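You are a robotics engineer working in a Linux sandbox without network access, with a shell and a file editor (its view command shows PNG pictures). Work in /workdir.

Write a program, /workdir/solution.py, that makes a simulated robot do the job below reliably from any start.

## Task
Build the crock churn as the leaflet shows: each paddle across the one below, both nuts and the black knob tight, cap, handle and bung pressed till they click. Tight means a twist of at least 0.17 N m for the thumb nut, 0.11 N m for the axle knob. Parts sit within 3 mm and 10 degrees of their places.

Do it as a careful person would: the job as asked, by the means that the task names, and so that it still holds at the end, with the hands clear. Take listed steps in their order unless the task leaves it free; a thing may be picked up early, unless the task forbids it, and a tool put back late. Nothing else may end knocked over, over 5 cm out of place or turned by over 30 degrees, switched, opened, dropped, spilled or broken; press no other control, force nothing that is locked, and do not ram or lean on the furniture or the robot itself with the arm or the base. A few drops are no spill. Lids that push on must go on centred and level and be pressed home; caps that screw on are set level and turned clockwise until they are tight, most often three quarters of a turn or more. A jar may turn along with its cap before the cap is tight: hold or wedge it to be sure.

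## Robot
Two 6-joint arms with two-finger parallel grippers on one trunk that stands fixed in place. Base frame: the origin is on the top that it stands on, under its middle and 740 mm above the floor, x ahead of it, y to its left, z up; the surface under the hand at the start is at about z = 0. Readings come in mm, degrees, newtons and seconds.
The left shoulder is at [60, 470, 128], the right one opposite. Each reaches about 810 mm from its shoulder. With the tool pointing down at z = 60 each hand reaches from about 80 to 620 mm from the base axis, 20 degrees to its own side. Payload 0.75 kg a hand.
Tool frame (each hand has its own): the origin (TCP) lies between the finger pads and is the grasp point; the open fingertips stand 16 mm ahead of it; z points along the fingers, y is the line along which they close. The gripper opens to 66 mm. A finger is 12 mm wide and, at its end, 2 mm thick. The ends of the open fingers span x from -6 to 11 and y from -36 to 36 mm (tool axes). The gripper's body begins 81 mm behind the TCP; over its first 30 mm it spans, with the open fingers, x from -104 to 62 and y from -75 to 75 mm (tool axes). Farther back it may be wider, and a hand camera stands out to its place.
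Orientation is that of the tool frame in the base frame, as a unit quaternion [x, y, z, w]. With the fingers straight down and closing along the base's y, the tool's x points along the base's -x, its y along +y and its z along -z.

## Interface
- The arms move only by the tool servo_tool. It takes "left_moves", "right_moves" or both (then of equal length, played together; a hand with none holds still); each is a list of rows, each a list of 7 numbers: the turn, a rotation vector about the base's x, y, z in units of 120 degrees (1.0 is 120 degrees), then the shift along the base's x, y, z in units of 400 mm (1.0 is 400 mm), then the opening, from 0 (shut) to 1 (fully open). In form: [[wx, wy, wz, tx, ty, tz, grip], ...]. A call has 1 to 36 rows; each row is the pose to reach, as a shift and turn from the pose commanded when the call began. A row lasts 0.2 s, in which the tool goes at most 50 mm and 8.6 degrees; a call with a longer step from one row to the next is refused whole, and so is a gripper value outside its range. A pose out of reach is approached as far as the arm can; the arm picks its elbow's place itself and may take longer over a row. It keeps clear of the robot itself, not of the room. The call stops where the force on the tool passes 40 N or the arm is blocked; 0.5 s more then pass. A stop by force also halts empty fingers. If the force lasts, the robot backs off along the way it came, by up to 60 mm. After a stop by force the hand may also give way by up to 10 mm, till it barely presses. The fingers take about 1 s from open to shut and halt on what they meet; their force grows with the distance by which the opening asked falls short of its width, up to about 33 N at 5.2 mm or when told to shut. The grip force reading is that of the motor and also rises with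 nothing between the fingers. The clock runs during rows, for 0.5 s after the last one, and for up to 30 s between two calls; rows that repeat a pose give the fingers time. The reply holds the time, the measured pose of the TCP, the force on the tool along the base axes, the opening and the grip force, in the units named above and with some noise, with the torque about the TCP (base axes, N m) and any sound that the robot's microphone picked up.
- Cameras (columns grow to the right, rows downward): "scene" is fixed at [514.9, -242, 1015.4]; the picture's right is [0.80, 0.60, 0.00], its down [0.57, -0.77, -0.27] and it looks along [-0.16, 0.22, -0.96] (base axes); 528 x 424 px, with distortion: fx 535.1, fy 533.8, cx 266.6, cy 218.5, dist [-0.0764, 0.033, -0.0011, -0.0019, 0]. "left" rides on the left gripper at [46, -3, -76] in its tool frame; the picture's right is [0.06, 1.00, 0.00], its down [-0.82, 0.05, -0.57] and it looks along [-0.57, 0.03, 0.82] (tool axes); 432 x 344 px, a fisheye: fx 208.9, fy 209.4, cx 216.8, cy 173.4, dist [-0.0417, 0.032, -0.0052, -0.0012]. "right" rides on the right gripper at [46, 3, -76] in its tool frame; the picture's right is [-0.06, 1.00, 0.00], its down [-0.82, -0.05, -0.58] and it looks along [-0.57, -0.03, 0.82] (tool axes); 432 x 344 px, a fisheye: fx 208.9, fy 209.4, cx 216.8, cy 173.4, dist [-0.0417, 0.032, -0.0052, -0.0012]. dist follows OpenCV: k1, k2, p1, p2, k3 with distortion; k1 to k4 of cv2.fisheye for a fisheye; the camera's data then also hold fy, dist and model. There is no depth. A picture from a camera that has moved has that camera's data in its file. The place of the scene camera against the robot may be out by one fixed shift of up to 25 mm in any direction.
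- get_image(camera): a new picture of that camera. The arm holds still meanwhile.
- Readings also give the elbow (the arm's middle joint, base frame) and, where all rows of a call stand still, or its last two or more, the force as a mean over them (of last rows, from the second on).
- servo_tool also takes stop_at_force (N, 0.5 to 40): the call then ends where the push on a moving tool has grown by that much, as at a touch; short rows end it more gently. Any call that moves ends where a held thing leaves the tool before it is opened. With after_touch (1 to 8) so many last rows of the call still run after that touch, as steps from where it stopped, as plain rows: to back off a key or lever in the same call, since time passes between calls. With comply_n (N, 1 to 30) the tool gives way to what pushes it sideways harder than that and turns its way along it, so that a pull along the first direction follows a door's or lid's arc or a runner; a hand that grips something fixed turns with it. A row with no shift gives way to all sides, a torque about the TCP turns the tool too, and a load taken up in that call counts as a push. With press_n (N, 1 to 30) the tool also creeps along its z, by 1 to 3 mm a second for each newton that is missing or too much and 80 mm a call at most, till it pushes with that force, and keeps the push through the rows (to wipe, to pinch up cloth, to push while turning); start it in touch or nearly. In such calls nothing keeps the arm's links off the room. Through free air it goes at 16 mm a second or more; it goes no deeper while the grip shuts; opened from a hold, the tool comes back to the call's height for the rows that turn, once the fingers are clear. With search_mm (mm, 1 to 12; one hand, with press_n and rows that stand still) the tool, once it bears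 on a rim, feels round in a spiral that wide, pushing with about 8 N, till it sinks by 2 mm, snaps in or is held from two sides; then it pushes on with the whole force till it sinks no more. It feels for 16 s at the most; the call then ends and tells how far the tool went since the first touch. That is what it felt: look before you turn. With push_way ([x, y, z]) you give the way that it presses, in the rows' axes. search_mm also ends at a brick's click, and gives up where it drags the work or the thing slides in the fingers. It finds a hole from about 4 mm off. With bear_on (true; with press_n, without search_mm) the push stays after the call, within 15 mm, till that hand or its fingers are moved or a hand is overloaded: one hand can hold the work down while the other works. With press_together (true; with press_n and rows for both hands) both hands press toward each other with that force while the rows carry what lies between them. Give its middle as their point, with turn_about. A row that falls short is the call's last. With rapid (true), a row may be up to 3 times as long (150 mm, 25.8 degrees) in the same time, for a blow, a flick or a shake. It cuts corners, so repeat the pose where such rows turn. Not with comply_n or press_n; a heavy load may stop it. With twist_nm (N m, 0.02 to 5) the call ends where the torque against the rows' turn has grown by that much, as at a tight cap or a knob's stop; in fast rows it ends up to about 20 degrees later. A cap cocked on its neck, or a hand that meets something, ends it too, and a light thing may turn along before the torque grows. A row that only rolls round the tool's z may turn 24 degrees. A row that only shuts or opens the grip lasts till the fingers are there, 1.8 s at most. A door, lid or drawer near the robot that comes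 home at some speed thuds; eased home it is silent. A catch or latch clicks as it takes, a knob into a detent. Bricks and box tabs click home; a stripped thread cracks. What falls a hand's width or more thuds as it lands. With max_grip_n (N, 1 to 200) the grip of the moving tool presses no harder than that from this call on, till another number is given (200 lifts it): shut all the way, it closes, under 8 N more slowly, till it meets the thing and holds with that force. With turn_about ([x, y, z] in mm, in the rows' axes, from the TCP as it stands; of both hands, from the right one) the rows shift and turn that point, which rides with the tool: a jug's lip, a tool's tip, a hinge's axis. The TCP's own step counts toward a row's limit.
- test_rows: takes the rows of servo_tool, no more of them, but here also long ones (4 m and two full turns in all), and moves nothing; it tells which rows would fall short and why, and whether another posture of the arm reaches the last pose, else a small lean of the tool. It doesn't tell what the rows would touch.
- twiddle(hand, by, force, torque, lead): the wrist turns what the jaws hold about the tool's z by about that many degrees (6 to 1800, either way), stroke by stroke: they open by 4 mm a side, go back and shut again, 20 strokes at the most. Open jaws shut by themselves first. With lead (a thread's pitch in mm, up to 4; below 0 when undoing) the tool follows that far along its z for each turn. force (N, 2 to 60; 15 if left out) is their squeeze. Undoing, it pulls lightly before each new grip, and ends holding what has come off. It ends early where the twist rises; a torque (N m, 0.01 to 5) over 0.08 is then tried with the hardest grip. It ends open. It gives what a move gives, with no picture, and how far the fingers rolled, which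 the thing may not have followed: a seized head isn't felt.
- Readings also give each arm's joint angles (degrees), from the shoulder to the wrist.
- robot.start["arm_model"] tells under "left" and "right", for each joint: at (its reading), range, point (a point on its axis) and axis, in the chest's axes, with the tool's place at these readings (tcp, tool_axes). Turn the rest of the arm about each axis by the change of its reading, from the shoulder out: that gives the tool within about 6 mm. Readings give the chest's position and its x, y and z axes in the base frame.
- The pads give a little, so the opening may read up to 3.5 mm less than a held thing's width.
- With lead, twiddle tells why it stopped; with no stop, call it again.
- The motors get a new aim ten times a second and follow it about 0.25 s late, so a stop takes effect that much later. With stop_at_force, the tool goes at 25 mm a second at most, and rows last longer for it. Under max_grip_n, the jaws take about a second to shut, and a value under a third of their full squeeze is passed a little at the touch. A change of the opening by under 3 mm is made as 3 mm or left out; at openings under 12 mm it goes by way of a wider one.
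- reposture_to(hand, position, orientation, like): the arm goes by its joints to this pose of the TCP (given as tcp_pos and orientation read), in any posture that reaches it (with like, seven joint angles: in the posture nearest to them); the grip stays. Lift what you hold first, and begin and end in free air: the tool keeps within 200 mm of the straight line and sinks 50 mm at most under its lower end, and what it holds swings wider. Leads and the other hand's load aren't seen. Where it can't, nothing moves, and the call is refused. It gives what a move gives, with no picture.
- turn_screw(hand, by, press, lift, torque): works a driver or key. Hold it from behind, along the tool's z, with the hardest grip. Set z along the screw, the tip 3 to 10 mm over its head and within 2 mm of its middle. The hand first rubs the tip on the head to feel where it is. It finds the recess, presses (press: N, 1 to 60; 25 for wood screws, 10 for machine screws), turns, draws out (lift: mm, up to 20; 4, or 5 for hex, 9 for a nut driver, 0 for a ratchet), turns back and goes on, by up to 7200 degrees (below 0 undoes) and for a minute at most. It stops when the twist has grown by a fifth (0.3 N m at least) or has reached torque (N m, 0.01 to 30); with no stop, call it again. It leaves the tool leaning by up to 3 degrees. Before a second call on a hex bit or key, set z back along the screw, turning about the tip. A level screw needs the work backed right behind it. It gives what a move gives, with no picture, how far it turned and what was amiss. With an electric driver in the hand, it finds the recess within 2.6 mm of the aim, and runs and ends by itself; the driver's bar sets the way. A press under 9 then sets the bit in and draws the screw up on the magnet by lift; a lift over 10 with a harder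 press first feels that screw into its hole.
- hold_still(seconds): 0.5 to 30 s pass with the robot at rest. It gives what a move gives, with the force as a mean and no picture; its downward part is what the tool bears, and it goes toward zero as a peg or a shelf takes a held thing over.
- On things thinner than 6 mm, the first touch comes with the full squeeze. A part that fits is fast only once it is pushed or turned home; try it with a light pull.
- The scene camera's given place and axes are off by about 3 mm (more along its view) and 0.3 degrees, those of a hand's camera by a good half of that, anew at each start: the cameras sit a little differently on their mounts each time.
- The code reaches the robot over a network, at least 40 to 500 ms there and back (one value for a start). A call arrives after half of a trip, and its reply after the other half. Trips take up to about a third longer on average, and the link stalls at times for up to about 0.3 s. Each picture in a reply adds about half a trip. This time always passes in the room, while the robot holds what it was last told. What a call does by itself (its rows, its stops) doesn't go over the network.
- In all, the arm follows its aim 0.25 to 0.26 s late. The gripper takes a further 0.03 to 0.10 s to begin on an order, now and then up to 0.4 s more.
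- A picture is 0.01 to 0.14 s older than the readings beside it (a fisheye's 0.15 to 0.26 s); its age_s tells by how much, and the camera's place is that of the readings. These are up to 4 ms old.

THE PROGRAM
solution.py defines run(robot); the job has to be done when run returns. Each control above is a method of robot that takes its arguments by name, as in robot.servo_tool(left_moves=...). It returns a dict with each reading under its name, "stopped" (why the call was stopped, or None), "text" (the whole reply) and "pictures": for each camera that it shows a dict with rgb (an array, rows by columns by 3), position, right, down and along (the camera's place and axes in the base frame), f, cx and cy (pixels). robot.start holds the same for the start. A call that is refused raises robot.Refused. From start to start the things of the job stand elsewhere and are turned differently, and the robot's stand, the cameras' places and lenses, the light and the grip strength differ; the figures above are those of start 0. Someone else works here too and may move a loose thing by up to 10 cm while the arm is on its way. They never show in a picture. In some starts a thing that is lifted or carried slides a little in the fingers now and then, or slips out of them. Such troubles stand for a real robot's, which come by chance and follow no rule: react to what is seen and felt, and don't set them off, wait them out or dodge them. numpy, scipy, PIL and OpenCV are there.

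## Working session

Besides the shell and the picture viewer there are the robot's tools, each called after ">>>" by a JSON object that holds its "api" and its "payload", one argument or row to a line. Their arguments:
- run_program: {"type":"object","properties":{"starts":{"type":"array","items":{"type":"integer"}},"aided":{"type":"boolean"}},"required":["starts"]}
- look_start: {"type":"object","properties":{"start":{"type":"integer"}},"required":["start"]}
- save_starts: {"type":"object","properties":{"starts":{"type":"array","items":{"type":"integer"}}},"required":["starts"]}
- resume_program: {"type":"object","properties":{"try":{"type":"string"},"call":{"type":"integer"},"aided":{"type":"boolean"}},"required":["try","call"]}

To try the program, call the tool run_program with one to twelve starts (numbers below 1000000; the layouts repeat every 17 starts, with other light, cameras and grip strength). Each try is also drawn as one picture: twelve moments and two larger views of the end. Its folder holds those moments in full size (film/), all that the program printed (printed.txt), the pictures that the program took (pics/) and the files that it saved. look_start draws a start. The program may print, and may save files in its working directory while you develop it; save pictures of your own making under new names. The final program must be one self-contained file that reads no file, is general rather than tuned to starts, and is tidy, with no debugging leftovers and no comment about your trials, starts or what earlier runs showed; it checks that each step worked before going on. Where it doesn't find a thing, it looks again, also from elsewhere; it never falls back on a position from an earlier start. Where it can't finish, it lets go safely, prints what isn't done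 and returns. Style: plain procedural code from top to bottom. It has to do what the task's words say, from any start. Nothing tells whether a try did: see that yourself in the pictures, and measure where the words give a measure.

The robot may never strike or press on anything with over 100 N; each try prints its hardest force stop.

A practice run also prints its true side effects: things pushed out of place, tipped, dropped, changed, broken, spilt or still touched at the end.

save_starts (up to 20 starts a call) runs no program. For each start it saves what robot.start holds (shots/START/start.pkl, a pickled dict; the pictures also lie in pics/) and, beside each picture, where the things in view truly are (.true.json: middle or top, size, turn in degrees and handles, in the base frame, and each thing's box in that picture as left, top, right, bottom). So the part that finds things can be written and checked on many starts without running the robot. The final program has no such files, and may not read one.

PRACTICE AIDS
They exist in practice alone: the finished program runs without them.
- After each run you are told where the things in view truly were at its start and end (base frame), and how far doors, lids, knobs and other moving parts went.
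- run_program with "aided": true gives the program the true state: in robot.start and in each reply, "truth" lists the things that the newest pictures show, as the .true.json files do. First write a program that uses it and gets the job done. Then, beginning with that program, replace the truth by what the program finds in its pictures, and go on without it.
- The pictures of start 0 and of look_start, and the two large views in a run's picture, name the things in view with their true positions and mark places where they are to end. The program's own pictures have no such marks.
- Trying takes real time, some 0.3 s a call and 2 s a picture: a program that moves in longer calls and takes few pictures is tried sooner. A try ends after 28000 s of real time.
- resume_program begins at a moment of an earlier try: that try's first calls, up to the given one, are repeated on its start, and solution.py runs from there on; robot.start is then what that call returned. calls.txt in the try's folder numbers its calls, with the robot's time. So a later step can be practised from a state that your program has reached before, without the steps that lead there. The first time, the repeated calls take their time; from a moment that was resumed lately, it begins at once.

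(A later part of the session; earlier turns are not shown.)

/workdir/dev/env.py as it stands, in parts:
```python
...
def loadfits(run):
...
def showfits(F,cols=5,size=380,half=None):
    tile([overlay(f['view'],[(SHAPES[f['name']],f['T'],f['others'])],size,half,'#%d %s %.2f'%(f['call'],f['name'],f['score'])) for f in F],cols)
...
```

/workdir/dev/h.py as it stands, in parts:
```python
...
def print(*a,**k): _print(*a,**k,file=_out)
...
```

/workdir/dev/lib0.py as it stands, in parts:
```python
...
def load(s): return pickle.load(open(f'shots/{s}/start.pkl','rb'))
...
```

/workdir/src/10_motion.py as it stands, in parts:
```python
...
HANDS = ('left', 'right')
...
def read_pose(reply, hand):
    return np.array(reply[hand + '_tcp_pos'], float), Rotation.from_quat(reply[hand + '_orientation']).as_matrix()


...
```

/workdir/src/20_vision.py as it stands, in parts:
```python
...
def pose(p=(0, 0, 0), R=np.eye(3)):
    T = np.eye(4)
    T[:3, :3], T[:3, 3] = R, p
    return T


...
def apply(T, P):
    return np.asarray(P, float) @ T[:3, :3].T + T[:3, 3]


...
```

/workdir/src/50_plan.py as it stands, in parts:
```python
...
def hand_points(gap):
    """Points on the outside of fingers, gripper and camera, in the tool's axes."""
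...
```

```bash
cd /workdir; grep -n "TROUBLE" runs/029_start207/trace.txt | cut -c1-420; n=$(grep -n "TROUBLE" runs/029_start207/trace.txt | head -1 | cut -d: -f1); sed -n "$((n-32)),$((n+8))p" runs/029_start207/trace.txt | cut -c1-200
```

```text
236:TROUBLE the paddle is not where it was @ 455.1 #199 put_in/fetch/take_up/find_again []
342:TROUBLE the left arm was stopped on its way @ 655.4 #282 put_in/fetch/set_down/travel ["left hand out of reach, approached as far as the arm can: row 2 (row 2: the arm would meet the robot's body; short by 15.0 mm and 7.0 degrees)"]
344:TROUBLE the left arm was stopped on its way @ 659.8 #285 recover/free_hands/set_down/travel/travel ["left hand out of reach, approached as far as the arm can: row 1 (row 1: the arm would meet the robot's body; short by 12.0 mm and 3.0 degrees)"]
346:TROUBLE the left arm was stopped on its way @ 662.4 #287 recover/free_hands/set_down/travel/travel ["left hand out of reach, approached as far as the arm can: row 1 (row 1: the arm would meet the robot's body; short by 20.0 mm and 5.0 degrees)"]
348:TROUBLE the left arm was stopped on its way @ 665.0 #289 recover/free_hands/set_down/travel/travel ["left hand out of reach, approached as far as the arm can: row 1 (row 1: the arm would meet the robot's body; short by 18.0 mm and 4.0 degrees)"]
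350:TROUBLE the left arm was stopped on its way @ 667.6 #291 recover/free_hands/set_down/travel/travel ["left hand out of reach, approached as far as the arm can: row 1 (row 1: the arm would meet the robot's body; short by 19.0 mm and 4.0 degrees)"]
352:TROUBLE the left arm was stopped on its way @ 670.1 #293 recover/free_hands/set_down/travel/travel ["left hand out of reach, approached as far as the arm can: row 1 (row 1: the arm would meet the robot's body; short by 20.0 mm and 5.0 degrees)"]
 402.6 #174 go right miss [ 0.2 -1.2  2.5] F [2.1, 5.5, 4.1] [-1.9 -1.5 54.0 | tilt -1.3 0.1 yaw 1.3] 
 404.1 #175 set_jaws 32.0 -> 32.5 
 407.1 #176 go right miss [-0.3  0.8  0. ] F [0.7, -1.1, -2.3]  
 409.1 #177 travel right miss [0.1 0.1 0.9]
 409.1 #178 see_landmark 0.75 [311.7 -51.6 134.5  12.1]
 409.1 #178 see_built paddle 0.66 [0.5 -0.0 52.5 | tilt -0.8 -0.0 yaw 1.8]
 409.1 #178 check paddle None TRUTH 
== CHECKPOINT paddle call 177 t 409.1
----- 4 paddle
 409.1 #178 plan_way paddle right cost 118 relay gap 66
 419.6 #180 travel right miss [-2.9  0.5 -2.2]
 419.6 #181 see_lying paddle True 0.86 [-304.1 -148.5 0.0 | tilt 0.0 0.0 yaw 179.8]
 424.3 #183 dip h 15.4 at 14.6 err 0.11 -0.90 -> tool [-303.1 -146.2 34.3 | tilt -18.4 -32.0 yaw 58.7] Fz 0 
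 424.3 #183 settle askew [ 0.2 -0.1 -0.1]
 424.3 #184 see_lying paddle True 0.76 [-304.6 -148.5 0.0 | tilt 0.0 0.0 yaw 179.6]
 424.3 #184 settle askew [ 0.2  0.1 -0.1]
 427.2 #185 dip h 0.0 at -0.9 err 1.65 0.51 -> tool [-301.5 -144.0 18.9 | tilt -17.7 -31.1 yaw 59.1] Fz -0 
 428.8 #186 set_jaws 0.0 -> 22.5 
 431.3 #187 go right miss [ 1.   0.3 -3. ] F [4.0, 1.0, -3.2] [-304.2 -149.3 27.9 | tilt 0.4 -0.2 yaw -156.3] 
 431.3 #188 see_held paddle 0.69 [ 7.42 -0.12 19.15] rot [  35.3   -0.5 -139.3] gap 22.5
 437.1 #189 travel right miss [1.  0.6 3.4]
 437.1 #190 see_held paddle 0.68 [ 7.3  -0.08 19.59] rot [  35.6   -0.1 -139.5] gap 22.5
 439.8 #191 go right miss [-0.7 -1.6  6.2] F [-2.2, -3.6, 3.0] [-288.2 29.2 20.2 | tilt 0.2 0.6 yaw -164.3] 
 442.4 #192 go right miss [-1.6 -4.2 12.7] F [-6.8, -4.1, 15.5] [-289.2 26.4 19.8 | tilt 0.6 1.4 yaw -164.2] 
 444.6 #193 set_jaws 38.0 -> 37.5 
 447.0 #194 go right miss [-0.   2.  -2.9] F [0.2, 0.3, -0.2]  
 447.0 #194 plan_way paddle right cost 35 
 450.2 #195 travel right miss [-1.7 -1.6 -7.6]
 450.2 #196 see_lying paddle True 0.46 [-290.7 24.1 10.0 | tilt 0.0 0.0 yaw -162.5]
 455.1 #198 dip h 15.4 at 16.3 err 0.47 -0.45 -> tool [-293.5 20.6 44.3 | tilt -0.6 -1.4 yaw 40.0] Fz 1 
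 455.1 #198 settle askew [-0.1 -0.1 -0. ]
 455.1 #199 see_lying paddle False 0.46 [-290.7 24.1 10.0 | tilt 0.0 0.0 yaw -162.5]
TROUBLE the paddle is not where it was @ 455.1 #199 put_in/fetch/take_up/find_again []
Trouble with the paddle: the paddle is not where it was.
 456.8 #200 set_jaws 41.4 -> 41.4 
 459.5 #201 go right miss [-0.4  0.9  1. ] F [-0.9, -0.7, -1.8]  
 463.4 #202 travel right miss [-0.9 -0.5  2.6]
 463.4 #203 see_landmark 0.83 [311.5 -51.9 134.7  12.1]
 463.4 #203 see_built paddle 0.55 [-0.4 1.1 63.1 | tilt -3.1 4.9 yaw 90.9]
 463.4 #203 see_built paddle 0.51 [-0.6 2.4 71.5 | tilt -3.1 6.1 yaw 91.5]
 463.4 #203 see_built paddle 0.49 [-1.0 1.8 75.7 | tilt -3.6 -3.3 yaw 91.5]
```

```bash
cd /workdir; grep "survey" runs/029_start207/trace.txt | cut -c1-600; for s in 200 201 202 203 204 205 206 208 209 210 211; do grep "survey" runs/029_start$s/trace.txt | cut -c1-70; done;  sed -n "250,345p" runs/029_start207/trace.txt | grep -v "settle\|see_landmark" | cut -c1-160
```

```text
  81.7 #37 survey cpu 51 plate 0.79 [-240, 27, 0, 0] wheel 0.79 [270, 32, 0, 1] paddle 0.89 [-304, -88, 0, -180] paddle 0.89 [-178, -88, 0, -180] paddle 0.86 [-304, -150, 0, 180] paddle 0.85 [-180, -146, 0, 180] shaft 0.63 [154, 48, 0, 162] nut 0.84 [208, -139, 0, -180] nut 0.81 [147, -139, 0, -180] knob 0.81 [272, -138, 0, -180] handle 0.73 [332, -138, 0, -180] cap 0.71 [208, -70, 0, -180] pinion 0.70 [147, -69, 0, -180] bung 0.61 [300, -68, 0, -134]
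 505.3 #225 survey cpu 119 plate 0.85 [-241, 26, 12, 0] wheel 0.80 [269, 31, 0, 1] paddle 0.86 [-286, 28, 22, 18] nut 0.83 [208, -139, 0, 180] knob 0.82 [272, -138, 0, 180] nut 0.81 [146, -139, 0, 180] handle 0.74 [332, -138, 0, 180] cap 0.72 [208, -70, 0, 180] pinion 0.70 [147, -69, 0, -179] bung 0.63 [300, -69, 0, -135]
  69.0 #37 survey cpu 59 plate 0.79 [-241, 27, 12, 0] wheel 0.76 [271,
 237.7 #122 survey cpu 115 plate 0.79 [-239, 28, 12, 0] wheel 0.75 [27
 300.5 #143 survey cpu 162 plate 0.79 [-240, 28, 12, 0] wheel 0.75 [27
 372.8 #169 survey cpu 214 plate 0.79 [-240, 27, 12, 0] wheel 0.76 [27
 435.7 #190 survey cpu 261 plate 0.79 [-239, 28, 12, 0] wheel 0.77 [27
 502.1 #213 survey cpu 311 plate 0.80 [-240, 27, 12, 0] wheel 0.76 [27
 564.9 #234 survey cpu 360 plate 0.79 [-240, 27, 12, 0] wheel 0.75 [27
 631.5 #257 survey cpu 403 plate 0.80 [-240, 27, 12, 0] wheel 0.76 [27
 694.3 #278 survey cpu 450 plate 0.79 [-240, 28, 12, 0] wheel 0.77 [27
  66.2 #37 survey cpu 47 plate 0.78 [-239, 30, 12, 0] wheel 0.73 [270,
  69.8 #36 survey cpu 53 plate 0.81 [-245, 19, 12, 0] wheel 0.71 [268,
 163.2 #74 survey cpu 105 plate 0.83 [-246, 18, 12, 0] wheel 0.70 [269
  79.5 #37 survey cpu 52 plate 0.77 [-241, 29, 12, 0] wheel 0.81 [270,
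 216.0 #90 survey cpu 90 plate 0.76 [-239, 29, 12, 0] wheel 0.81 [269,
  87.9 #37 survey cpu 51 plate 0.80 [-238, 31, 12, 0] wheel 0.70 [271,
  74.4 #37 survey cpu 52 plate 0.70 [-242, 27, 12, 0] wheel 0.78 [268,
 927.4 #521 survey cpu 100 wheel 0.74 [271, 34, 0, 3] knob 0.75 [276, 
  72.3 #37 survey cpu 47 plate 0.77 [-238, 28, 12, 0] wheel 0.78 [269,
  73.8 #37 survey cpu 64 plate 0.72 [-241, 29, 12, 0] wheel 0.68 [251,
 523.8 #255 survey cpu 112 wheel 0.75 [253, 21, 0, 0] handle 0.63 [320
 590.8 #284 survey cpu 130 wheel 0.75 [252, 22, 0, 0] bung 0.74 [283, 
 960.1 #508 survey cpu 160 wheel 0.77 [257, 18, 0, 0] bung 0.70 [288, 
1013.8 #529 survey cpu 174 wheel 0.78 [257, 18, 0, 0] bung 0.69 [288, 
1077.2 #557 survey cpu 187 wheel 0.76 [257, 18, 0, 1] bung 0.74 [288, 
1123.3 #578 survey cpu 203 wheel 0.75 [257, 19, 0, -1] bung 0.72 [288,
1188.5 #606 survey cpu 218 wheel 0.78 [258, 20, 0, 1] bung 0.69 [288, 
1237.4 #627 survey cpu 237 wheel 0.76 [257, 19, 0, 0] bung 0.71 [288, 
1306.5 #655 survey cpu 258 wheel 0.76 [257, 19, 0, 0] bung 0.72 [288, 
1360.4 #676 survey cpu 278 wheel 0.76 [257, 20, 0, 1] bung 0.70 [287, 
1429.2 #704 survey cpu 292 wheel 0.74 [257, 20, 0, 0] bung 0.74 [288, 
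1477.2 #725 survey cpu 315 wheel 0.77 [257, 19, 0, 1] bung 0.69 [288, 
  66.1 #37 survey cpu 52 plate 0.74 [-241, 25, 12, 0] wheel 0.76 [270,
 487.9 #258 survey cpu 106 wheel 0.77 [269, 30, 0, 2] nut 0.79 [208, -
  76.5 #37 survey cpu 51 plate 0.74 [-240, 28, 12, 0] wheel 0.83 [270,
 549.7 #264 survey cpu 95 wheel 0.81 [269, 29, 0, 1] nut 0.83 [205, -1
  67.7 #36 survey cpu 47 plate 0.74 [-240, 28, 12, 0] wheel 0.83 [269,
1034.8 #625 survey cpu 100 wheel 0.83 [268, 43, 0, 5] knob 0.77 [281, 
 463.4 #203 see_built paddle 0.37 [-1.5 0.4 107.5 | tilt -1.1 -0.3 yaw 91.0]
 463.4 #203 look_at_seat 0.55 [-0.4 1.1 63.1 | tilt -3.1 4.9 yaw 90.9]
 470.5 #205 travel right miss [-1.8  0.7  3.3]
 474.3 #207 travel right miss [ 0.6 -0.4 -6. ]
 477.1 #209 travel right miss [ 0.8 -2.  -0.8]
 480.6 #211 travel right miss [-0.4 -0.4  3.5]
 483.6 #213 travel right miss [ 1.3 -1.1 -2.8]
 487.0 #215 travel right miss [-0.5 -0.6  0. ]
 493.3 #218 travel right miss [-1.4  1.   1.6]
 498.2 #220 travel left miss [-0.7 -1.1 -0.6]
 502.1 #222 travel left miss [ 1.3 -0.4  1.1]
 505.3 #224 travel left miss [-0.3  1.4  1. ]
 505.3 #225 survey cpu 119 plate 0.85 [-241, 26, 12, 0] wheel 0.80 [269, 31, 0, 1] paddle 0.86 [-286, 28, 22, 18] nut 0.83 [208, -139, 0, 180] knob 0.82 [272, -
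 505.3 #225 recover lying finished False
 505.3 #225 plan_way paddle right cost 35 
 539.4 #226 travel left miss [ 0.6  0.9 -2.6]
 543.0 #227 travel right miss [ 0.3  0.  -3.7]
 543.0 #228 see_lying paddle True 0.77 [-286.5 26.4 22.0 | tilt 0.0 0.0 yaw 17.5]
 547.8 #230 dip h 15.4 at 17.8 err 0.65 -0.55 -> tool [-289.2 23.2 57.8 | tilt -0.5 -1.9 yaw 39.9] Fz 2 
 547.8 #231 see_lying paddle True 0.77 [-286.3 26.3 22.0 | tilt 0.0 0.0 yaw 17.5]
 550.8 #232 dip h 0.0 at 0.8 err -0.29 -0.23 -> tool [-288.7 24.6 40.8 | tilt -0.1 -0.3 yaw 40.0] Fz 1 
 552.2 #233 set_jaws 0.0 -> 22.5 
 554.5 #234 go right miss [ 0.9  0.7 -3.3] F [2.7, 1.8, -2.4] [-285.1 27.4 48.0 | tilt -0.1 -0.6 yaw 17.7] 
 554.5 #235 see_held paddle 0.75 [ 3.13 -0.02 18.34] rot [ 0.2 -0.4 22.4] gap 22.5
 558.9 #236 travel right miss [-0.5 -0.7 -0.3]
 558.9 #237 see_held paddle 0.70 [ 3.06  0.   18.61] rot [ 0.1 -0.6 22.4] gap 22.5
 558.9 #237 see_built shaft 0.52 [-0.4 0.7 9.0 | tilt -0.5 -0.1 yaw -178.8]
 563.6 #239 dip h 18.0 at 19.3 err 1.24 -0.63 -> [-2.4 1.5 126.3 | tilt -0.8 1.7 yaw 91.3] Fz 0 
 563.6 #240 see_held paddle 0.71 [ 3.05 -0.06 17.96] rot [-0.7 -0.7 22.5] gap 22.5
 563.6 #240 see_built shaft 0.59 [-0.3 0.7 9.0 | tilt 0.0 -0.2 yaw -178.7]
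 567.6 #241 dip h -7.0 at -6.2 err -0.21 0.29 -> [0.0 0.4 100.8 | tilt -0.9 -0.3 yaw 91.2] Fz -1 
 567.6 #241 touch paddle 0 0 -> 33.3 (entry 39.5)
 570.9 #242 go right miss [ 0.1 -1.5  2.6] F [3.4, 3.8, 3.9] [0.1 -1.2 67.1 | tilt -0.9 0.1 yaw 91.3] 
 572.2 #243 set_jaws 32.0 -> 32.5 
 575.0 #244 go right miss [-0.8  0.2 -0.2] F [2.4, 1.4, -1.3]  
 577.1 #245 travel right miss [-0.1 -1.6 -0.3]
 577.1 #246 see_built paddle 0.63 [0.8 -0.2 65.4 | tilt -0.3 -0.0 yaw 91.3]
 577.1 #246 check paddle None TRUTH 
== CHECKPOINT paddle call 245 t 577.1
----- 5 plate
 577.1 #246 plan_way plate right cost 36 
 582.0 #247 travel right miss [ 1.3 -3.2 -0.2]
 582.0 #248 see_lying plate True 0.79 [-241.1 26.1 12.0 | tilt 0.0 0.0 yaw 0.1]
 586.8 #250 dip h 14.4 at 11.4 err -0.01 -0.54 -> tool [-240.1 -14.7 51.5 | tilt -0.1 -1.0 yaw 135.2] Fz -0 
 586.8 #251 see_lying plate True 0.80 [-240.8 25.8 12.0 | tilt 0.0 0.0 yaw 0.1]
 589.6 #252 dip h 0.0 at -0.2 err -0.32 0.00 -> tool [-238.8 -13.3 39.8 | tilt 0.4 0.2 yaw 135.1] Fz 1 
 591.1 #253 set_jaws 0.0 -> 24.8 
 593.5 #254 go right miss [ 0.6  0.8 -4.1] F [2.0, 0.9, -5.0] [-240.6 26.9 38.2 | tilt 0.3 -0.1 yaw 0.2] 
 593.5 #255 see_held plate 0.71 [29.51 26.23 27.59] rot [  0.4  -0.  134.9] gap 24.8
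 597.9 #256 travel right miss [-2.2  1.3  0.6]
 597.9 #257 see_held plate 0.73 [29.23 26.22 27.93] rot [  0.5  -0.3 135.1] gap 24.8
 606.0 #259 dip h 20.0 at 16.7 err 0.28 0.06 -> [-0.1 0.1 121.2 | tilt -1.5 2.9 yaw 0.0] Fz 1 
 606.0 #260 see_held plate 0.66 [29.45 26.74 26.36] rot [  2.4   0.8 135.6] gap 24.8
 611.6 #262 dip h 20.0 at 18.5 err -0.75 -0.79 -> [-0.0 -1.1 123.0 | tilt 0.2 2.8 yaw -0.0] Fz 1 
 615.3 #263 dip h -7.0 at -3.5 err 1.39 1.28 -> [-0.1 1.9 101.0 | tilt 0.7 -0.4 yaw 0.0] Fz -6 
 615.3 #263 touch plate 0 0 -> 16.5 (entry 20.0)
 617.8 #264 go right miss [ 0.3 -0.9  4.8] F [1.1, 1.2, 2.8] [0.3 0.8 85.9 | tilt 0.5 0.1 yaw -0.1] 
 619.0 #265 set_jaws 34.0 -> 33.7 
 621.6 #266 go right miss [-0.9 -0.2  4.1] F [-8.0, -12.0, -6.3]  
 623.6 #267 travel right miss [-1.4  1.6  3.4]
 623.6 #268 see_built crock 0.67 [0.9 -0.1 -0.1 | tilt 0.0 -0.0 yaw -0.2]
 623.6 #268 see_built shaft 0.59 [0.0 0.0 8.0 | tilt 0.8 -0.3 yaw 1.2]
 623.6 #268 check plate None TRUTH 
== CHECKPOINT plate call 267 t 623.6
----- 6 nut
 623.6 #268 plan_way nut left cost 60 relay gap 46
 632.2 #270 travel right miss [-1.5  0.2  4.2]
 637.1 #272 travel left miss [ 0.7  1.5 -3. ]
 637.1 #273 see_lying nut True 0.85 [146.6 -138.5 0.0 | tilt 0.0 0.0 yaw 179.5]
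 642.0 #275 dip h 15.0 at 14.2 err 1.43 0.29 -> tool [142.2 -138.4 32.3 | tilt -1.2 0.1 yaw -0.5] Fz 1 
 642.0 #276 see_lying nut True 0.74 [147.3 -138.6 0.0 | tilt 0.0 0.0 yaw 179.6]
 645.0 #277 dip h 0.0 at 0.7 err -0.64 -0.10 -> tool [143.8 -138.5 18.7 | tilt 0.1 0.1 yaw -0.4] Fz 1 
 646.5 #278 set_jaws 0.0 -> 23.8 
 648.9 #279 go left miss [ 0.8  0.1 -3.4] F [1.4, -2.1, -1.8] [149.1 -138.5 25.9 | tilt -0.3 0.1 yaw 179.3] 
 648.9 #280 see_held nut 0.57 [ 0.21  0.03 16.19] rot [-16.1   0.8 180. ] gap 23.8
TROUBLE the left arm was stopped on its way @ 655.4 #282 put_in/fetch/set_down/travel ["left hand out of reach, approached as far as the arm can: row 2 (row 2: 
Trouble with the nut: the left arm was stopped on its way.
TROUBLE the left arm was stopped on its way @ 659.8 #285 recover/free_hands/set_down/travel/travel ["left hand out of reach, approached as far as the arm can: r
Trouble with the nut: the left arm was stopped on its way.
```

```bash
cd /workdir; ls runs/029_start207/film; grep -h "robot's body\|meet the\|other arm" runs/*/trace.txt | cut -c1-260 | sort | uniq | head -20; python - <<'E'
import pickle,numpy as np
L=pickle.load(open('/workdir/runs/029_start207/log.pkl','rb'))
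for i in (279,281,282,283,284,285):
    n,k,o=L[i]
    print(i,n,o.get('left_tcp_pos'),o.get('left_orientation'),o.get('left_elbow'),o.get('left_joint angles'),len(k.get('left_moves',[])))
print(L[282][2]['text'])
print(L[0][2]['arm_model']['left'])
E
```

```text
00_0s.png
01_27s.png
02_49s.png
03_79s.png
04_136s.png
05_177s.png
06_222s.png
07_289s.png
08_362s.png
09_471s.png
10_604s.png
11_674s.png
TROUBLE the left arm was stopped on its way @ 655.4 #282 put_in/fetch/set_down/travel ["left hand out of reach, approached as far as the arm can: row 2 (row 2: the arm would meet the robot's body; short by 15.0 mm and 7.0 degrees)"]
TROUBLE the left arm was stopped on its way @ 659.8 #285 recover/free_hands/set_down/travel/travel ["left hand out of reach, approached as far as the arm can: row 1 (row 1: the arm would meet the robot's body; short by 12.0 mm and 3.0 degrees)"]
TROUBLE the left arm was stopped on its way @ 662.4 #287 recover/free_hands/set_down/travel/travel ["left hand out of reach, approached as far as the arm can: row 1 (row 1: the arm would meet the robot's body; short by 20.0 mm and 5.0 degrees)"]
TROUBLE the left arm was stopped on its way @ 665.0 #289 recover/free_hands/set_down/travel/travel ["left hand out of reach, approached as far as the arm can: row 1 (row 1: the arm would meet the robot's body; short by 18.0 mm and 4.0 degrees)"]
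TROUBLE the left arm was stopped on its way @ 667.6 #291 recover/free_hands/set_down/travel/travel ["left hand out of reach, approached as far as the arm can: row 1 (row 1: the arm would meet the robot's body; short by 19.0 mm and 4.0 degrees)"]
TROUBLE the left arm was stopped on its way @ 670.1 #293 recover/free_hands/set_down/travel/travel ["left hand out of reach, approached as far as the arm can: row 1 (row 1: the arm would meet the robot's body; short by 20.0 mm and 5.0 degrees)"]
279 servo_tool [310.7, 138.2, 54.2] [0.391, 0.92, -0.001, 0.016] [147.0, 353.1, 397.2] [53.3, 17.3, 0.0, 101.1, -0.9, 60.0, 7.8] 8
281 servo_tool [145.9, 39.4, 72.5] [0.954, 0.273, 0.122, 0.005] [74.8, 302.8, 384.0] [85.0, 22.1, 0.0, 91.0, -14.8, 69.8, -57.5] 16
282 servo_tool [134.4, 35.1, 72.3] [0.967, 0.218, 0.13, 0.0] [69.0, 300.1, 382.1] [87.0, 22.7, 0.0, 90.3, -15.8, 70.3, -61.9] 7
283 servo_tool [135.0, 28.1, 102.2] [0.967, 0.218, 0.129, 0.014] [69.0, 308.0, 387.1] [87.0, 20.9, 0.0, 86.9, -15.6, 73.7, -63.1] 4
284 reposture_to [135.0, 28.1, 102.3] [0.967, 0.218, 0.129, 0.014] [69.0, 308.0, 387.1] [87.0, 20.9, 0.0, 86.9, -15.6, 73.7, -63.1] 0
285 servo_tool [129.4, 27.6, 98.0] [0.971, 0.198, 0.131, 0.012] [65.8, 306.0, 385.9] [87.8, 21.2, 0.0, 87.4, -15.9, 73.2, -64.3] 6
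time_s: 655.4
left_tcp_pos: [134.4, 35.1, 72.3]
left_orientation: [0.967, 0.218, 0.13, 0.0]
left_wrist_force: [-0.7, 10.9, -0.9]
left_wrist_torque: [-0.13, 0.06, 0.1]
left_finger_gap: 23.8
left_grip_force: 32.8
left_joint angles: [87.0, 22.7, 0.0, 90.3, -15.8, 70.3, -61.9]
left_elbow: [69.0, 300.1, 382.1]
left hand out of reach, approached as far as the arm can: row 2 (row 2: the arm would meet the robot's body; short by 15.0 mm and 7.0 degrees)
right_tcp_pos: [365.8, -502.2, 303.6]
right_orientation: [0.013, 0.999, -0.03, 0.007]
right_wrist_force: [0.4, -0.1, -0.2]
right_wrist_torque: [-0.03, -0.06, 0.13]
right_finger_gap: 65.8
right_grip_force: 0.0
right_joint angles: [-3.8, -8.9, 0.0, 85.6, -3.5, 102.5, -3.1]
right_elbow: [71.9, -470.9, 433.8]
left joints allow a turn about the tool's z of: [0.0, -230.0]
chest position: [0.1, -0.2, 128.1]
chest axes: [[1.0, 0.0, 0.0], [0.0, 1.0, 0.0], [0.0, 0.0, 1.0]]
{'at': [60.73, 21.96, 0.0, 47.11, 0.15, 112.17, 60.42], 'range': [[-175.0, 175.0], [-104.0, 70.0], [0.0, 0.0], [2.0, 178.0], [-175.0, 175.0], [-105.0, 126.0], [-175.0, 175.0]], 'point': [[60.0, 470.0, -48.0], [60.0, 470.0, 0.0], [60.0, 470.0, 0.0], [141.9, 324.0, 256.0], [233.2, 161.0, 327.4], [278.9, 79.5, 363.1], [277.6, 81.4, 258.4]], 'axis': [[0.0, 0.0, -1.0], [0.8723, 0.489, 0.0], [0.0, 0.0, 0.0], [0.8723, 0.489, 0.0], [-0.4567, 0.8147, -0.3572], [0.8727, 0.4882, -0.0024], [0.0127, -0.0177, 0.9998]], 'slides': [False, False, False, False, False, False, False], 'tcp': [276.4, 83.1, 163.4], 'tool_axes': [[-0.9999, 0.0054, 0.012], [0.0056, 0.9998, 0.0177], [-0.0119, 0.0177, -0.9998]]}
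```

View /workdir/runs/029_start207/film.png

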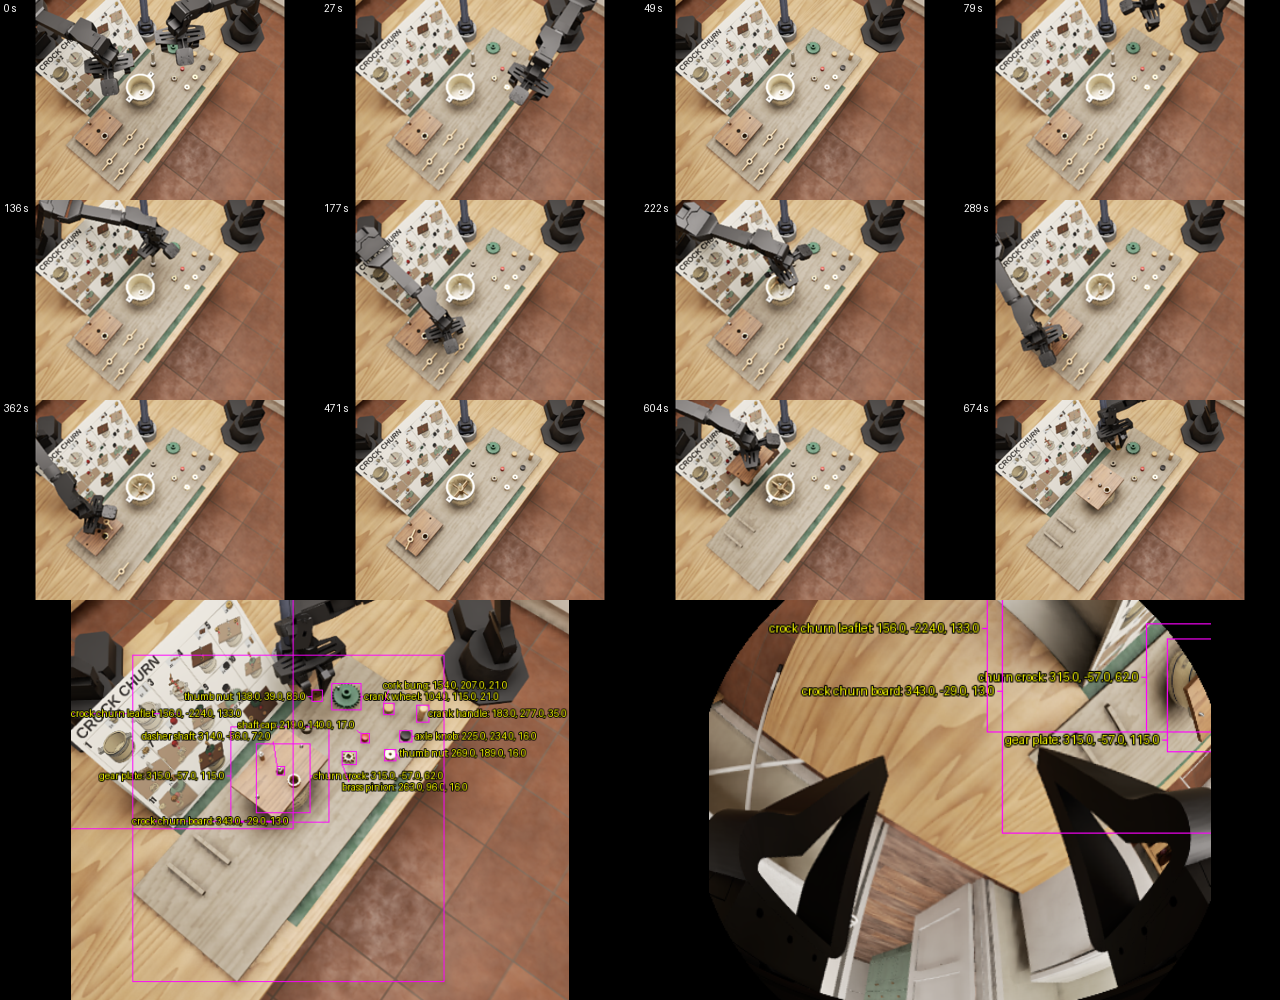

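```bash
cd /workdir; cat > /tmp/a.py <<'E'
exec(open('/workdir/dev/env.py').read())
import glob
res=[]
for d in sorted(glob.glob('/workdir/runs/029_*')+glob.glob('/workdir/runs/024_*')):
    L=pickle.load(open(d+'/log.pkl','rb')); best=[]
    for i,(n,k,o) in enumerate(L):
        if 'left_tcp_pos' not in o or n=='get_image': continue
        for h in HANDS:
            T=pose(*read_pose(o,h)); P=apply(T,hand_points(o[h+'_finger_gap'])); r=np.hypot(P[:,0],P[:,1]); j=r.argmin()
            best.append((round(r[j],1),h,i,hand_points(o[h+'_finger_gap'])[j].round().tolist(),round(P[j,2]),any('out of reach' in x for x in o)))
    best.sort(); print(d[-12:],best[0], [b[0] for b in best[1:6]])
E
python /tmp/a.py
```

```text
/024_start17 (np.float64(93.3), 'right', 176, [-104.0, 42.0, -81.0], 135, False) [np.float64(93.5), np.float64(93.8), np.float64(94.2), np.float64(94.6), np.float64(96.3)]
/024_start18 (np.float64(57.3), 'right', 633, [62.0, 42.0, -81.0], 142, False) [np.float64(57.4), np.float64(58.0), np.float64(58.3), np.float64(58.4), np.float64(58.8)]
/024_start19 (np.float64(59.4), 'right', 578, [62.0, 42.0, -81.0], 152, False) [np.float64(60.5), np.float64(60.6), np.float64(60.6), np.float64(61.2), np.float64(61.2)]
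/024_start20 (np.float64(45.8), 'left', 697, [-21.0, -75.0, -81.0], 146, False) [np.float64(46.0), np.float64(46.0), np.float64(46.6), np.float64(47.8), np.float64(47.8)]
/024_start22 (np.float64(58.0), 'right', 563, [62.0, 42.0, -81.0], 137, False) [np.float64(58.3), np.float64(58.4), np.float64(58.8), np.float64(58.9), np.float64(59.0)]
/024_start23 (np.float64(51.0), 'right', 664, [62.0, 42.0, -81.0], 126, False) [np.float64(51.1), np.float64(51.2), np.float64(51.6), np.float64(52.1), np.float64(52.4)]
/024_start24 (np.float64(51.8), 'right', 642, [62.0, 42.0, -81.0], 150, False) [np.float64(53.5), np.float64(53.6), np.float64(53.6), np.float64(53.9), np.float64(55.5)]
/024_start25 (np.float64(58.6), 'right', 639, [62.0, 42.0, -81.0], 139, False) [np.float64(58.8), np.float64(58.8), np.float64(58.9), np.float64(59.6), np.float64(59.7)]
029_start200 (np.float64(78.9), 'left', 275, [-104.0, -42.0, -81.0], 235, False) [np.float64(79.2), np.float64(79.4), np.float64(80.3), np.float64(81.7), np.float64(82.1)]
029_start201 (np.float64(51.2), 'left', 687, [-21.0, -75.0, -81.0], 118, False) [np.float64(51.2), np.float64(51.6), np.float64(51.7), np.float64(53.3), np.float64(56.8)]
029_start202 (np.float64(45.9), 'right', 741, [62.0, 42.0, -81.0], 105, False) [np.float64(46.1), np.float64(46.2), np.float64(46.6), np.float64(46.8), np.float64(57.2)]
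029_start203 (np.float64(52.6), 'left', 744, [-21.0, -75.0, -81.0], 161, False) [np.float64(52.9), np.float64(53.1), np.float64(53.1), np.float64(53.2), np.float64(53.4)]
029_start204 (np.float64(89.3), 'right', 21, [-104.0, 42.0, -81.0], 258, False) [np.float64(93.1), np.float64(93.4), np.float64(93.7), np.float64(94.0), np.float64(94.4)]
029_start205 (np.float64(53.9), 'right', 645, [62.0, 42.0, -81.0], 154, False) [np.float64(59.0), np.float64(59.0), np.float64(59.7), np.float64(62.0), np.float64(62.9)]
029_start206 (np.float64(55.6), 'left', 745, [-21.0, -75.0, -81.0], 143, False) [np.float64(56.9), np.float64(57.1), np.float64(57.3), np.float64(57.5), np.float64(57.8)]
029_start207 (np.float64(9.0), 'left', 292, [-104.0, -14.0, -81.0], 149, False) [np.float64(9.2), np.float64(9.2), np.float64(9.3), np.float64(9.3), np.float64(9.6)]
029_start208 (np.float64(64.9), 'right', 304, [-21.0, 75.0, -81.0], 146, False) [np.float64(71.5), np.float64(72.1), np.float64(72.3), np.float64(72.3), np.float64(72.3)]
029_start209 (np.float64(47.4), 'left', 735, [20.0, -75.0, -81.0], 120, False) [np.float64(47.5), np.float64(47.6), np.float64(47.6), np.float64(48.0), np.float64(49.0)]
029_start210 (np.float64(47.4), 'left', 698, [20.0, -75.0, -81.0], 163, False) [np.float64(47.6), np.float64(48.0), np.float64(48.2), np.float64(50.2), np.float64(50.9)]
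029_start211 (np.float64(43.5), 'left', 739, [-21.0, -75.0, -81.0], 145, False) [np.float64(43.7), np.float64(44.1), np.float64(44.5), np.float64(44.8), np.float64(45.0)]
```

```bash
cd /workdir; grep -n "TROUBLE\|-----" runs/029_start208/trace.txt | cut -c1-200; grep "survey" runs/029_start208/trace.txt | head -4 | cut -c1-520;  ./show 029_start208 455 486 150 | grep -v settle
```

```text
10:----- 0 shaft
57:----- 1 paddle
107:----- 2 paddle
157:----- 3 paddle
206:----- 4 paddle
255:----- 5 plate
286:----- 6 nut
291:TROUBLE the nut is not where it was @ 482.7 #231 put_in/fetch/take_up/find_again []
314:TROUBLE the nut is not where it was @ 549.3 #260 put_in/fetch/take_up/find_again []
522:----- 7 nut
552:TROUBLE the churn is not where it was @ 905.0 #479 put_in/screw_home/straddle/see_churn []
588:TROUBLE the nut cannot be found @ 1013.8 #529 put_in []
624:TROUBLE the nut cannot be found @ 1123.3 #578 put_in []
660:TROUBLE the nut cannot be found @ 1237.4 #627 put_in []
696:TROUBLE the nut cannot be found @ 1360.4 #676 put_in []
732:TROUBLE the nut cannot be found @ 1477.2 #725 put_in []
  73.8 #37 survey cpu 64 plate 0.72 [-241, 29, 12, 0] wheel 0.68 [251, 19, 0, -19] paddle 0.87 [-181, -86, 0, 180] paddle 0.87 [-307, -86, 0, 180] paddle 0.85 [-307, -148, 0, 180] paddle 0.77 [-181, -148, 0, -180] shaft 0.58 [145, 49, 0, -131] pinion 0.63 [136, -82, 0, -179] nut 0.59 [198, -148, 0, -180] handle 0.58 [320, -153, 0, 180] nut 0.77 [137, -149, 0, -135] cap 0.71 [196, -81, 0, -135] knob 0.65 [258, -159, 0, -135] bung 0.59 [282, -80, 0, -135]
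 523.8 #255 survey cpu 112 wheel 0.75 [253, 21, 0, 0] handle 0.63 [320, -152, 0, -180] knob 0.60 [259, -157, 0, -180] pinion 0.59 [136, -80, 0, -179] nut 0.59 [91, -81, 0, -180] cap 0.58 [195, -81, 0, -180] nut 0.78 [198, -147, 0, -135] bung 0.67 [284, -79, 0, -135]
 590.8 #284 survey cpu 130 wheel 0.75 [252, 22, 0, 0] bung 0.74 [283, -78, 0, -180] pinion 0.63 [135, -80, 0, -179] nut 0.62 [91, -80, 0, -180] handle 0.59 [319, -150, 0, -180] knob 0.58 [257, -155, 0, -180] nut 0.79 [197, -147, 0, -135] cap 0.71 [195, -80, 0, -135]
 960.1 #508 survey cpu 160 wheel 0.77 [257, 18, 0, 0] bung 0.70 [288, -82, 0, 180] pinion 0.66 [140, -81, 0, -180] handle 0.57 [323, -155, 0, 180] cap 0.70 [201, -81, 0, -135] knob 0.56 [261, -160, 0, -135]
 457.3 #219 dip h 20.0 at 21.2 err -0.72 1.76 -> [0.8 -2.0 125.7 | tilt -1.3 3.2 yaw -0.1] Fz 2 
 457.3 #220 see_held plate 0.66 [ 28.1  -26.31  26.7 ] rot [-0.3  0.3 45.4] gap 24.9
 457.3 #220 see_landmark 0.00 [319.4 -60.7 134.8   8.1]
 461.6 #221 dip h -7.0 at -4.5 err 0.42 -0.70 -> [-0.2 0.9 100.0 | tilt -0.2 0.2 yaw -0.1] Fz -7 
 461.6 #221 touch plate 0 0 -> 15.5 (entry 20.0)
 463.9 #222 go right miss [ 0.1 -0.3  3.7] F [8.5, 11.5, 6.3] [-0.1 0.3 84.8 | tilt -0.4 0.9 yaw -0.1] 
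 465.5 #223 set_jaws 34.0 -> 33.9 
 468.1 #224 go right miss [-0.6  0.2  3.7] F [-7.7, -12.5, -6.6]  
 470.6 #225 travel right miss [2.3 0.3 4.5]
 470.6 #226 see_landmark 0.75 [319.3 -61.5 134.7   8.1]
 470.6 #226 see_built crock 0.68 [-0.1 -0.2 -0.0 | tilt 0.0 -0.0 yaw -0.2]
 470.6 #226 see_built shaft 0.56 [-0.1 -0.0 8.0 | tilt -0.7 -0.2 yaw 1.6]
 470.6 #226 check plate None TRUTH 
----- 6 nut
 470.6 #226 plan_way nut left cost 55 relay gap 46
 478.0 #228 travel right miss [-4.2  0.8  4.6]
 482.7 #230 travel left miss [ 4.  -0.4 -2. ]
 482.7 #231 see_lying nut False 0.77 [137.5 -152.2 0.0 | tilt 0.0 0.0 yaw -134.6]
TROUBLE the nut is not where it was @ 482.7 #231 put_in/fetch/take_up/find_again []
Trouble with the nut: the nut is not where it was.
 484.0 #232 set_jaws 47.0 -> 47.0 
```

```bash
cd /workdir; head -10 runs/029_start208/trace.txt | cut -c1-200; ./show 029_start208 590 720 150 | grep -v "settle\|roll" | head -70; cat > /tmp/a.py <<'E'
exec(open('/workdir/dev/env.py').read())
L,F=loadfits('029_start208')
sel=[f for f in F if f['name']=='crock' and f['call']<18 and f['cam']!='scene']
for f in sel: print(f['call'],f['cam'],round(f['score'],2))
showfits(sel[:12],4,430)
E
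python /tmp/a.py
```

```text
  11.6 #7 find_ground True board [1.3 -39.0 0.0 | tilt 0.0 0.0 yaw 179.9] leaflet [-16.9 234.4 -10.0 | tilt 0.0 0.0 yaw -4.0]
  25.3 #9 travel left miss [ -1.5  -5.1 -10. ]
  25.3 #10 see_landmark 0.48 [331.2 -52.8 134.8  10.3]
  25.3 #10 see_landmark 0.90 [331.3 -52.7 134.8  10.3]
  32.1 #12 travel left miss [-4.8  1.8  2.5]
  37.2 #14 travel right miss [-0.5  0.7 -7.9]
  37.2 #15 see_landmark 0.73 [320.6 -58.9 134.6   9.6]
  37.2 #15 see_landmark 0.90 [320.6 -58.9 134.6   9.6]
  37.2 #15 get_bearings board [0.9 -39.3 0.0 | tilt 0.0 0.0 yaw 180.0] leaflet [-17.4 233.8 -10.0 | tilt 0.0 0.0 yaw -3.9]
----- 0 shaft
 590.8 #283 travel left miss [ 0.5 -0.1  0.3]
 590.8 #284 survey cpu 130 wheel 0.75 [252, 22, 0, 0] bung 0.74 [283, -78, 0, -180] pinion 0.63 [135, -80, 0, -179] nut 0.62 [91, -80, 0, -180] handle
 590.8 #284 recover lying finished False
 590.8 #284 plan_way nut left cost 70 relay gap 46
 609.5 #285 travel left miss [-0.4 -0.1 -4. ]
 609.5 #286 see_lying nut True 0.49 [94.8 -67.8 0.0 | tilt 0.0 0.0 yaw -179.8]
 613.7 #288 dip h 15.0 at 16.1 err 1.46 -0.99 -> tool [92.7 -66.7 35.3 | tilt -7.7 6.2 yaw -44.9] Fz 1 
 613.7 #289 see_lying nut True 0.54 [94.1 -62.8 0.0 | tilt 0.0 0.0 yaw -179.7]
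 616.4 #290 dip h 0.0 at 2.0 err -0.01 0.79 -> tool [92.4 -62.8 21.2 | tilt -6.9 7.4 yaw -44.5] Fz 1 
 618.0 #291 dip h 0.0 at -1.2 err 0.69 -0.12 -> tool [94.2 -62.8 18.0 | tilt -6.1 7.1 yaw -44.6] Fz 2 
 619.4 #292 set_jaws 0.0 -> 24.1 
 621.7 #293 go left miss [ 0.7 -1.4 -4.9] F [0.1, 1.3, -3.0] [94.3 -63.8 26.3 | tilt -0.6 0.9 yaw -179.5] 
 621.7 #294 see_held nut 0.73 [ 2.45  0.31 20.88] rot [ 11.7   2.5 136. ] gap 24.1
 627.1 #295 travel left miss [-1.8  2.7 -1.3]
 627.1 #296 see_held nut 0.74 [ 2.13  0.34 21.51] rot [ 11.5   2.5 136. ] gap 24.1
 629.3 #297 go left miss [ 0.4 -0.4 -1.1] F [-1.2, 1.2, -0.7] [190.1 62.7 2.9 | tilt 0.0 -0.1 yaw -164.7] 
 631.0 #298 go left miss [-1.7  1.   2.1] F [-0.8, 2.5, 1.5] [187.8 64.1 -0.8 | tilt 0.4 -0.2 yaw -164.5] 
 632.1 #299 set_jaws 38.5 -> 38.1 
 634.4 #300 go left miss [-3.1  3.1  3. ] F [0.8, -7.6, -0.9]  
 634.4 #300 plan_way nut right cost 34 
 640.2 #302 travel left miss [-0.5  1.9  5.3]
 646.9 #304 travel right miss [ 0.5 -1.2 -7.5]
 646.9 #305 see_lying nut True 0.78 [192.3 53.8 0.0 | tilt 0.0 0.0 yaw -164.5]
 651.3 #307 dip h 15.0 at 13.8 err 0.20 -0.47 -> tool [195.9 50.7 31.9 | tilt 0.9 -1.2 yaw 165.5] Fz -1 
 651.3 #308 see_lying nut True 0.82 [191.9 54.1 0.0 | tilt 0.0 0.0 yaw -164.6]
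 653.7 #309 dip h 0.0 at 3.1 err -0.59 -0.65 -> tool [195.0 52.3 21.1 | tilt 0.1 0.1 yaw 165.5] Fz 0 
 655.5 #310 dip h 0.0 at -0.1 err -0.88 -0.81 -> tool [194.9 52.5 17.9 | tilt -0.1 0.2 yaw 165.3] Fz 1 
 656.9 #311 set_jaws 0.0 -> 23.5 
 659.2 #312 go right miss [ 0.6 -1.1 -2.8] F [1.1, 6.5, -2.9] [191.7 53.2 27.3 | tilt -0.1 0.1 yaw -164.6] 
 659.2 #313 see_held nut 0.85 [ 2.38 -0.27 18.89] rot [ -1.5  -0.8 -30.3] gap 23.5
 664.3 #314 travel right miss [-0.8 -0.4  3.4]
 664.3 #315 see_held nut 0.69 [ 2.45 -0.24 18.96] rot [ -0.1  -1.  -30.3] gap 23.2
 664.3 #315 see_landmark 0.76 [319.3 -60.1 134.7   7.1]
 664.3 #315 see_built crock 0.54 [-0.2 0.6 -0.1 | tilt 0.0 0.0 yaw -1.0]
 668.6 #317 dip h 8.0 at 6.9 err -1.42 0.30 -> [-69.9 0.2 110.8 | tilt 0.0 1.0 yaw 119.1] Fz 2 
 668.6 #318 see_held nut 0.78 [ 2.55 -0.26 18.7 ] rot [ -1.3  -0.9 -30.3] gap 23.2
 668.6 #318 see_landmark 0.79 [319.5 -60.  134.8   7.4]
 668.6 #318 see_built crock 0.54 [-0.4 0.6 -0.1 | tilt 0.0 0.0 yaw -1.0]
 671.5 #319 dip h -7.0 at -3.3 err -0.84 -0.29 -> [-70.6 1.1 100.6 | tilt 0.1 0.9 yaw 119.2] Fz 0 
 671.5 #319 touch nut 0 0 -> 5.7 (entry 9.0)
 672.7 #320 set_jaws 37.5 -> 37.2 
 675.7 #323 see_landmark 0.73 [319.4 -59.1 135.4   7.3]
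 675.7 #323 see_built nut 0.79 [-71.1 0.0 101.1 | tilt -0.6 -0.6 yaw -1.0]
 678.3 #324 dip h 7.0 at 5.4 err 0.31 2.01 -> tool [-72.3 2.6 119.3 | tilt 0.7 -0.3 yaw -110.9] Fz -2 
 680.1 #325 dip h 0.0 at -1.2 err 1.11 1.08 -> tool [-71.8 1.7 112.7 | tilt 0.9 0.2 yaw -111.0] Fz 2 
 682.0 #326 set_jaws 0.0 -> 24.1 
 690.1 #331 set_jaws 37.5 -> 37.2 
 695.3 #335 see_landmark 0.68 [319.6 -59.9 134.8   7.2]
 695.3 #335 see_built nut 0.81 [-71.2 -0.4 100.3 | tilt -0.3 -0.7 yaw -1.0]
 697.8 #336 go right miss [ 0.7  2.1 -0.5] F [2.0, 2.6, -0.9]  
 701.5 #338 dip h 10.0 at 10.5 err -0.99 1.25 -> tool [-71.2 3.3 124.3 | tilt 0.4 -1.2 yaw -110.7] Fz -2 
 703.6 #339 dip h 0.0 at -0.4 err 1.10 -1.11 -> tool [-69.8 0.7 113.5 | tilt 0.7 -0.6 yaw -110.8] Fz 0 
 705.9 #340 set_jaws 0.0 -> 24.4 
 713.3 #345 set_jaws 37.5 -> 37.8 
 718.6 #349 see_landmark 0.69 [319.2 -60.1 135.1   7.1]
 718.6 #349 see_built nut 0.81 [-71.3 -1.5 99.7 | tilt -0.5 -0.6 yaw -1.0]
10 left 0.22
10 left 0.48
10 left 0.47
10 left 0.23
10 left 0.34
10 left 0.32
10 left 0.23
10 left 0.52
10 left 0.38
10 left 0.48
15 right 0.27
15 right 0.73
15 right 0.3
15 right 0.73
```

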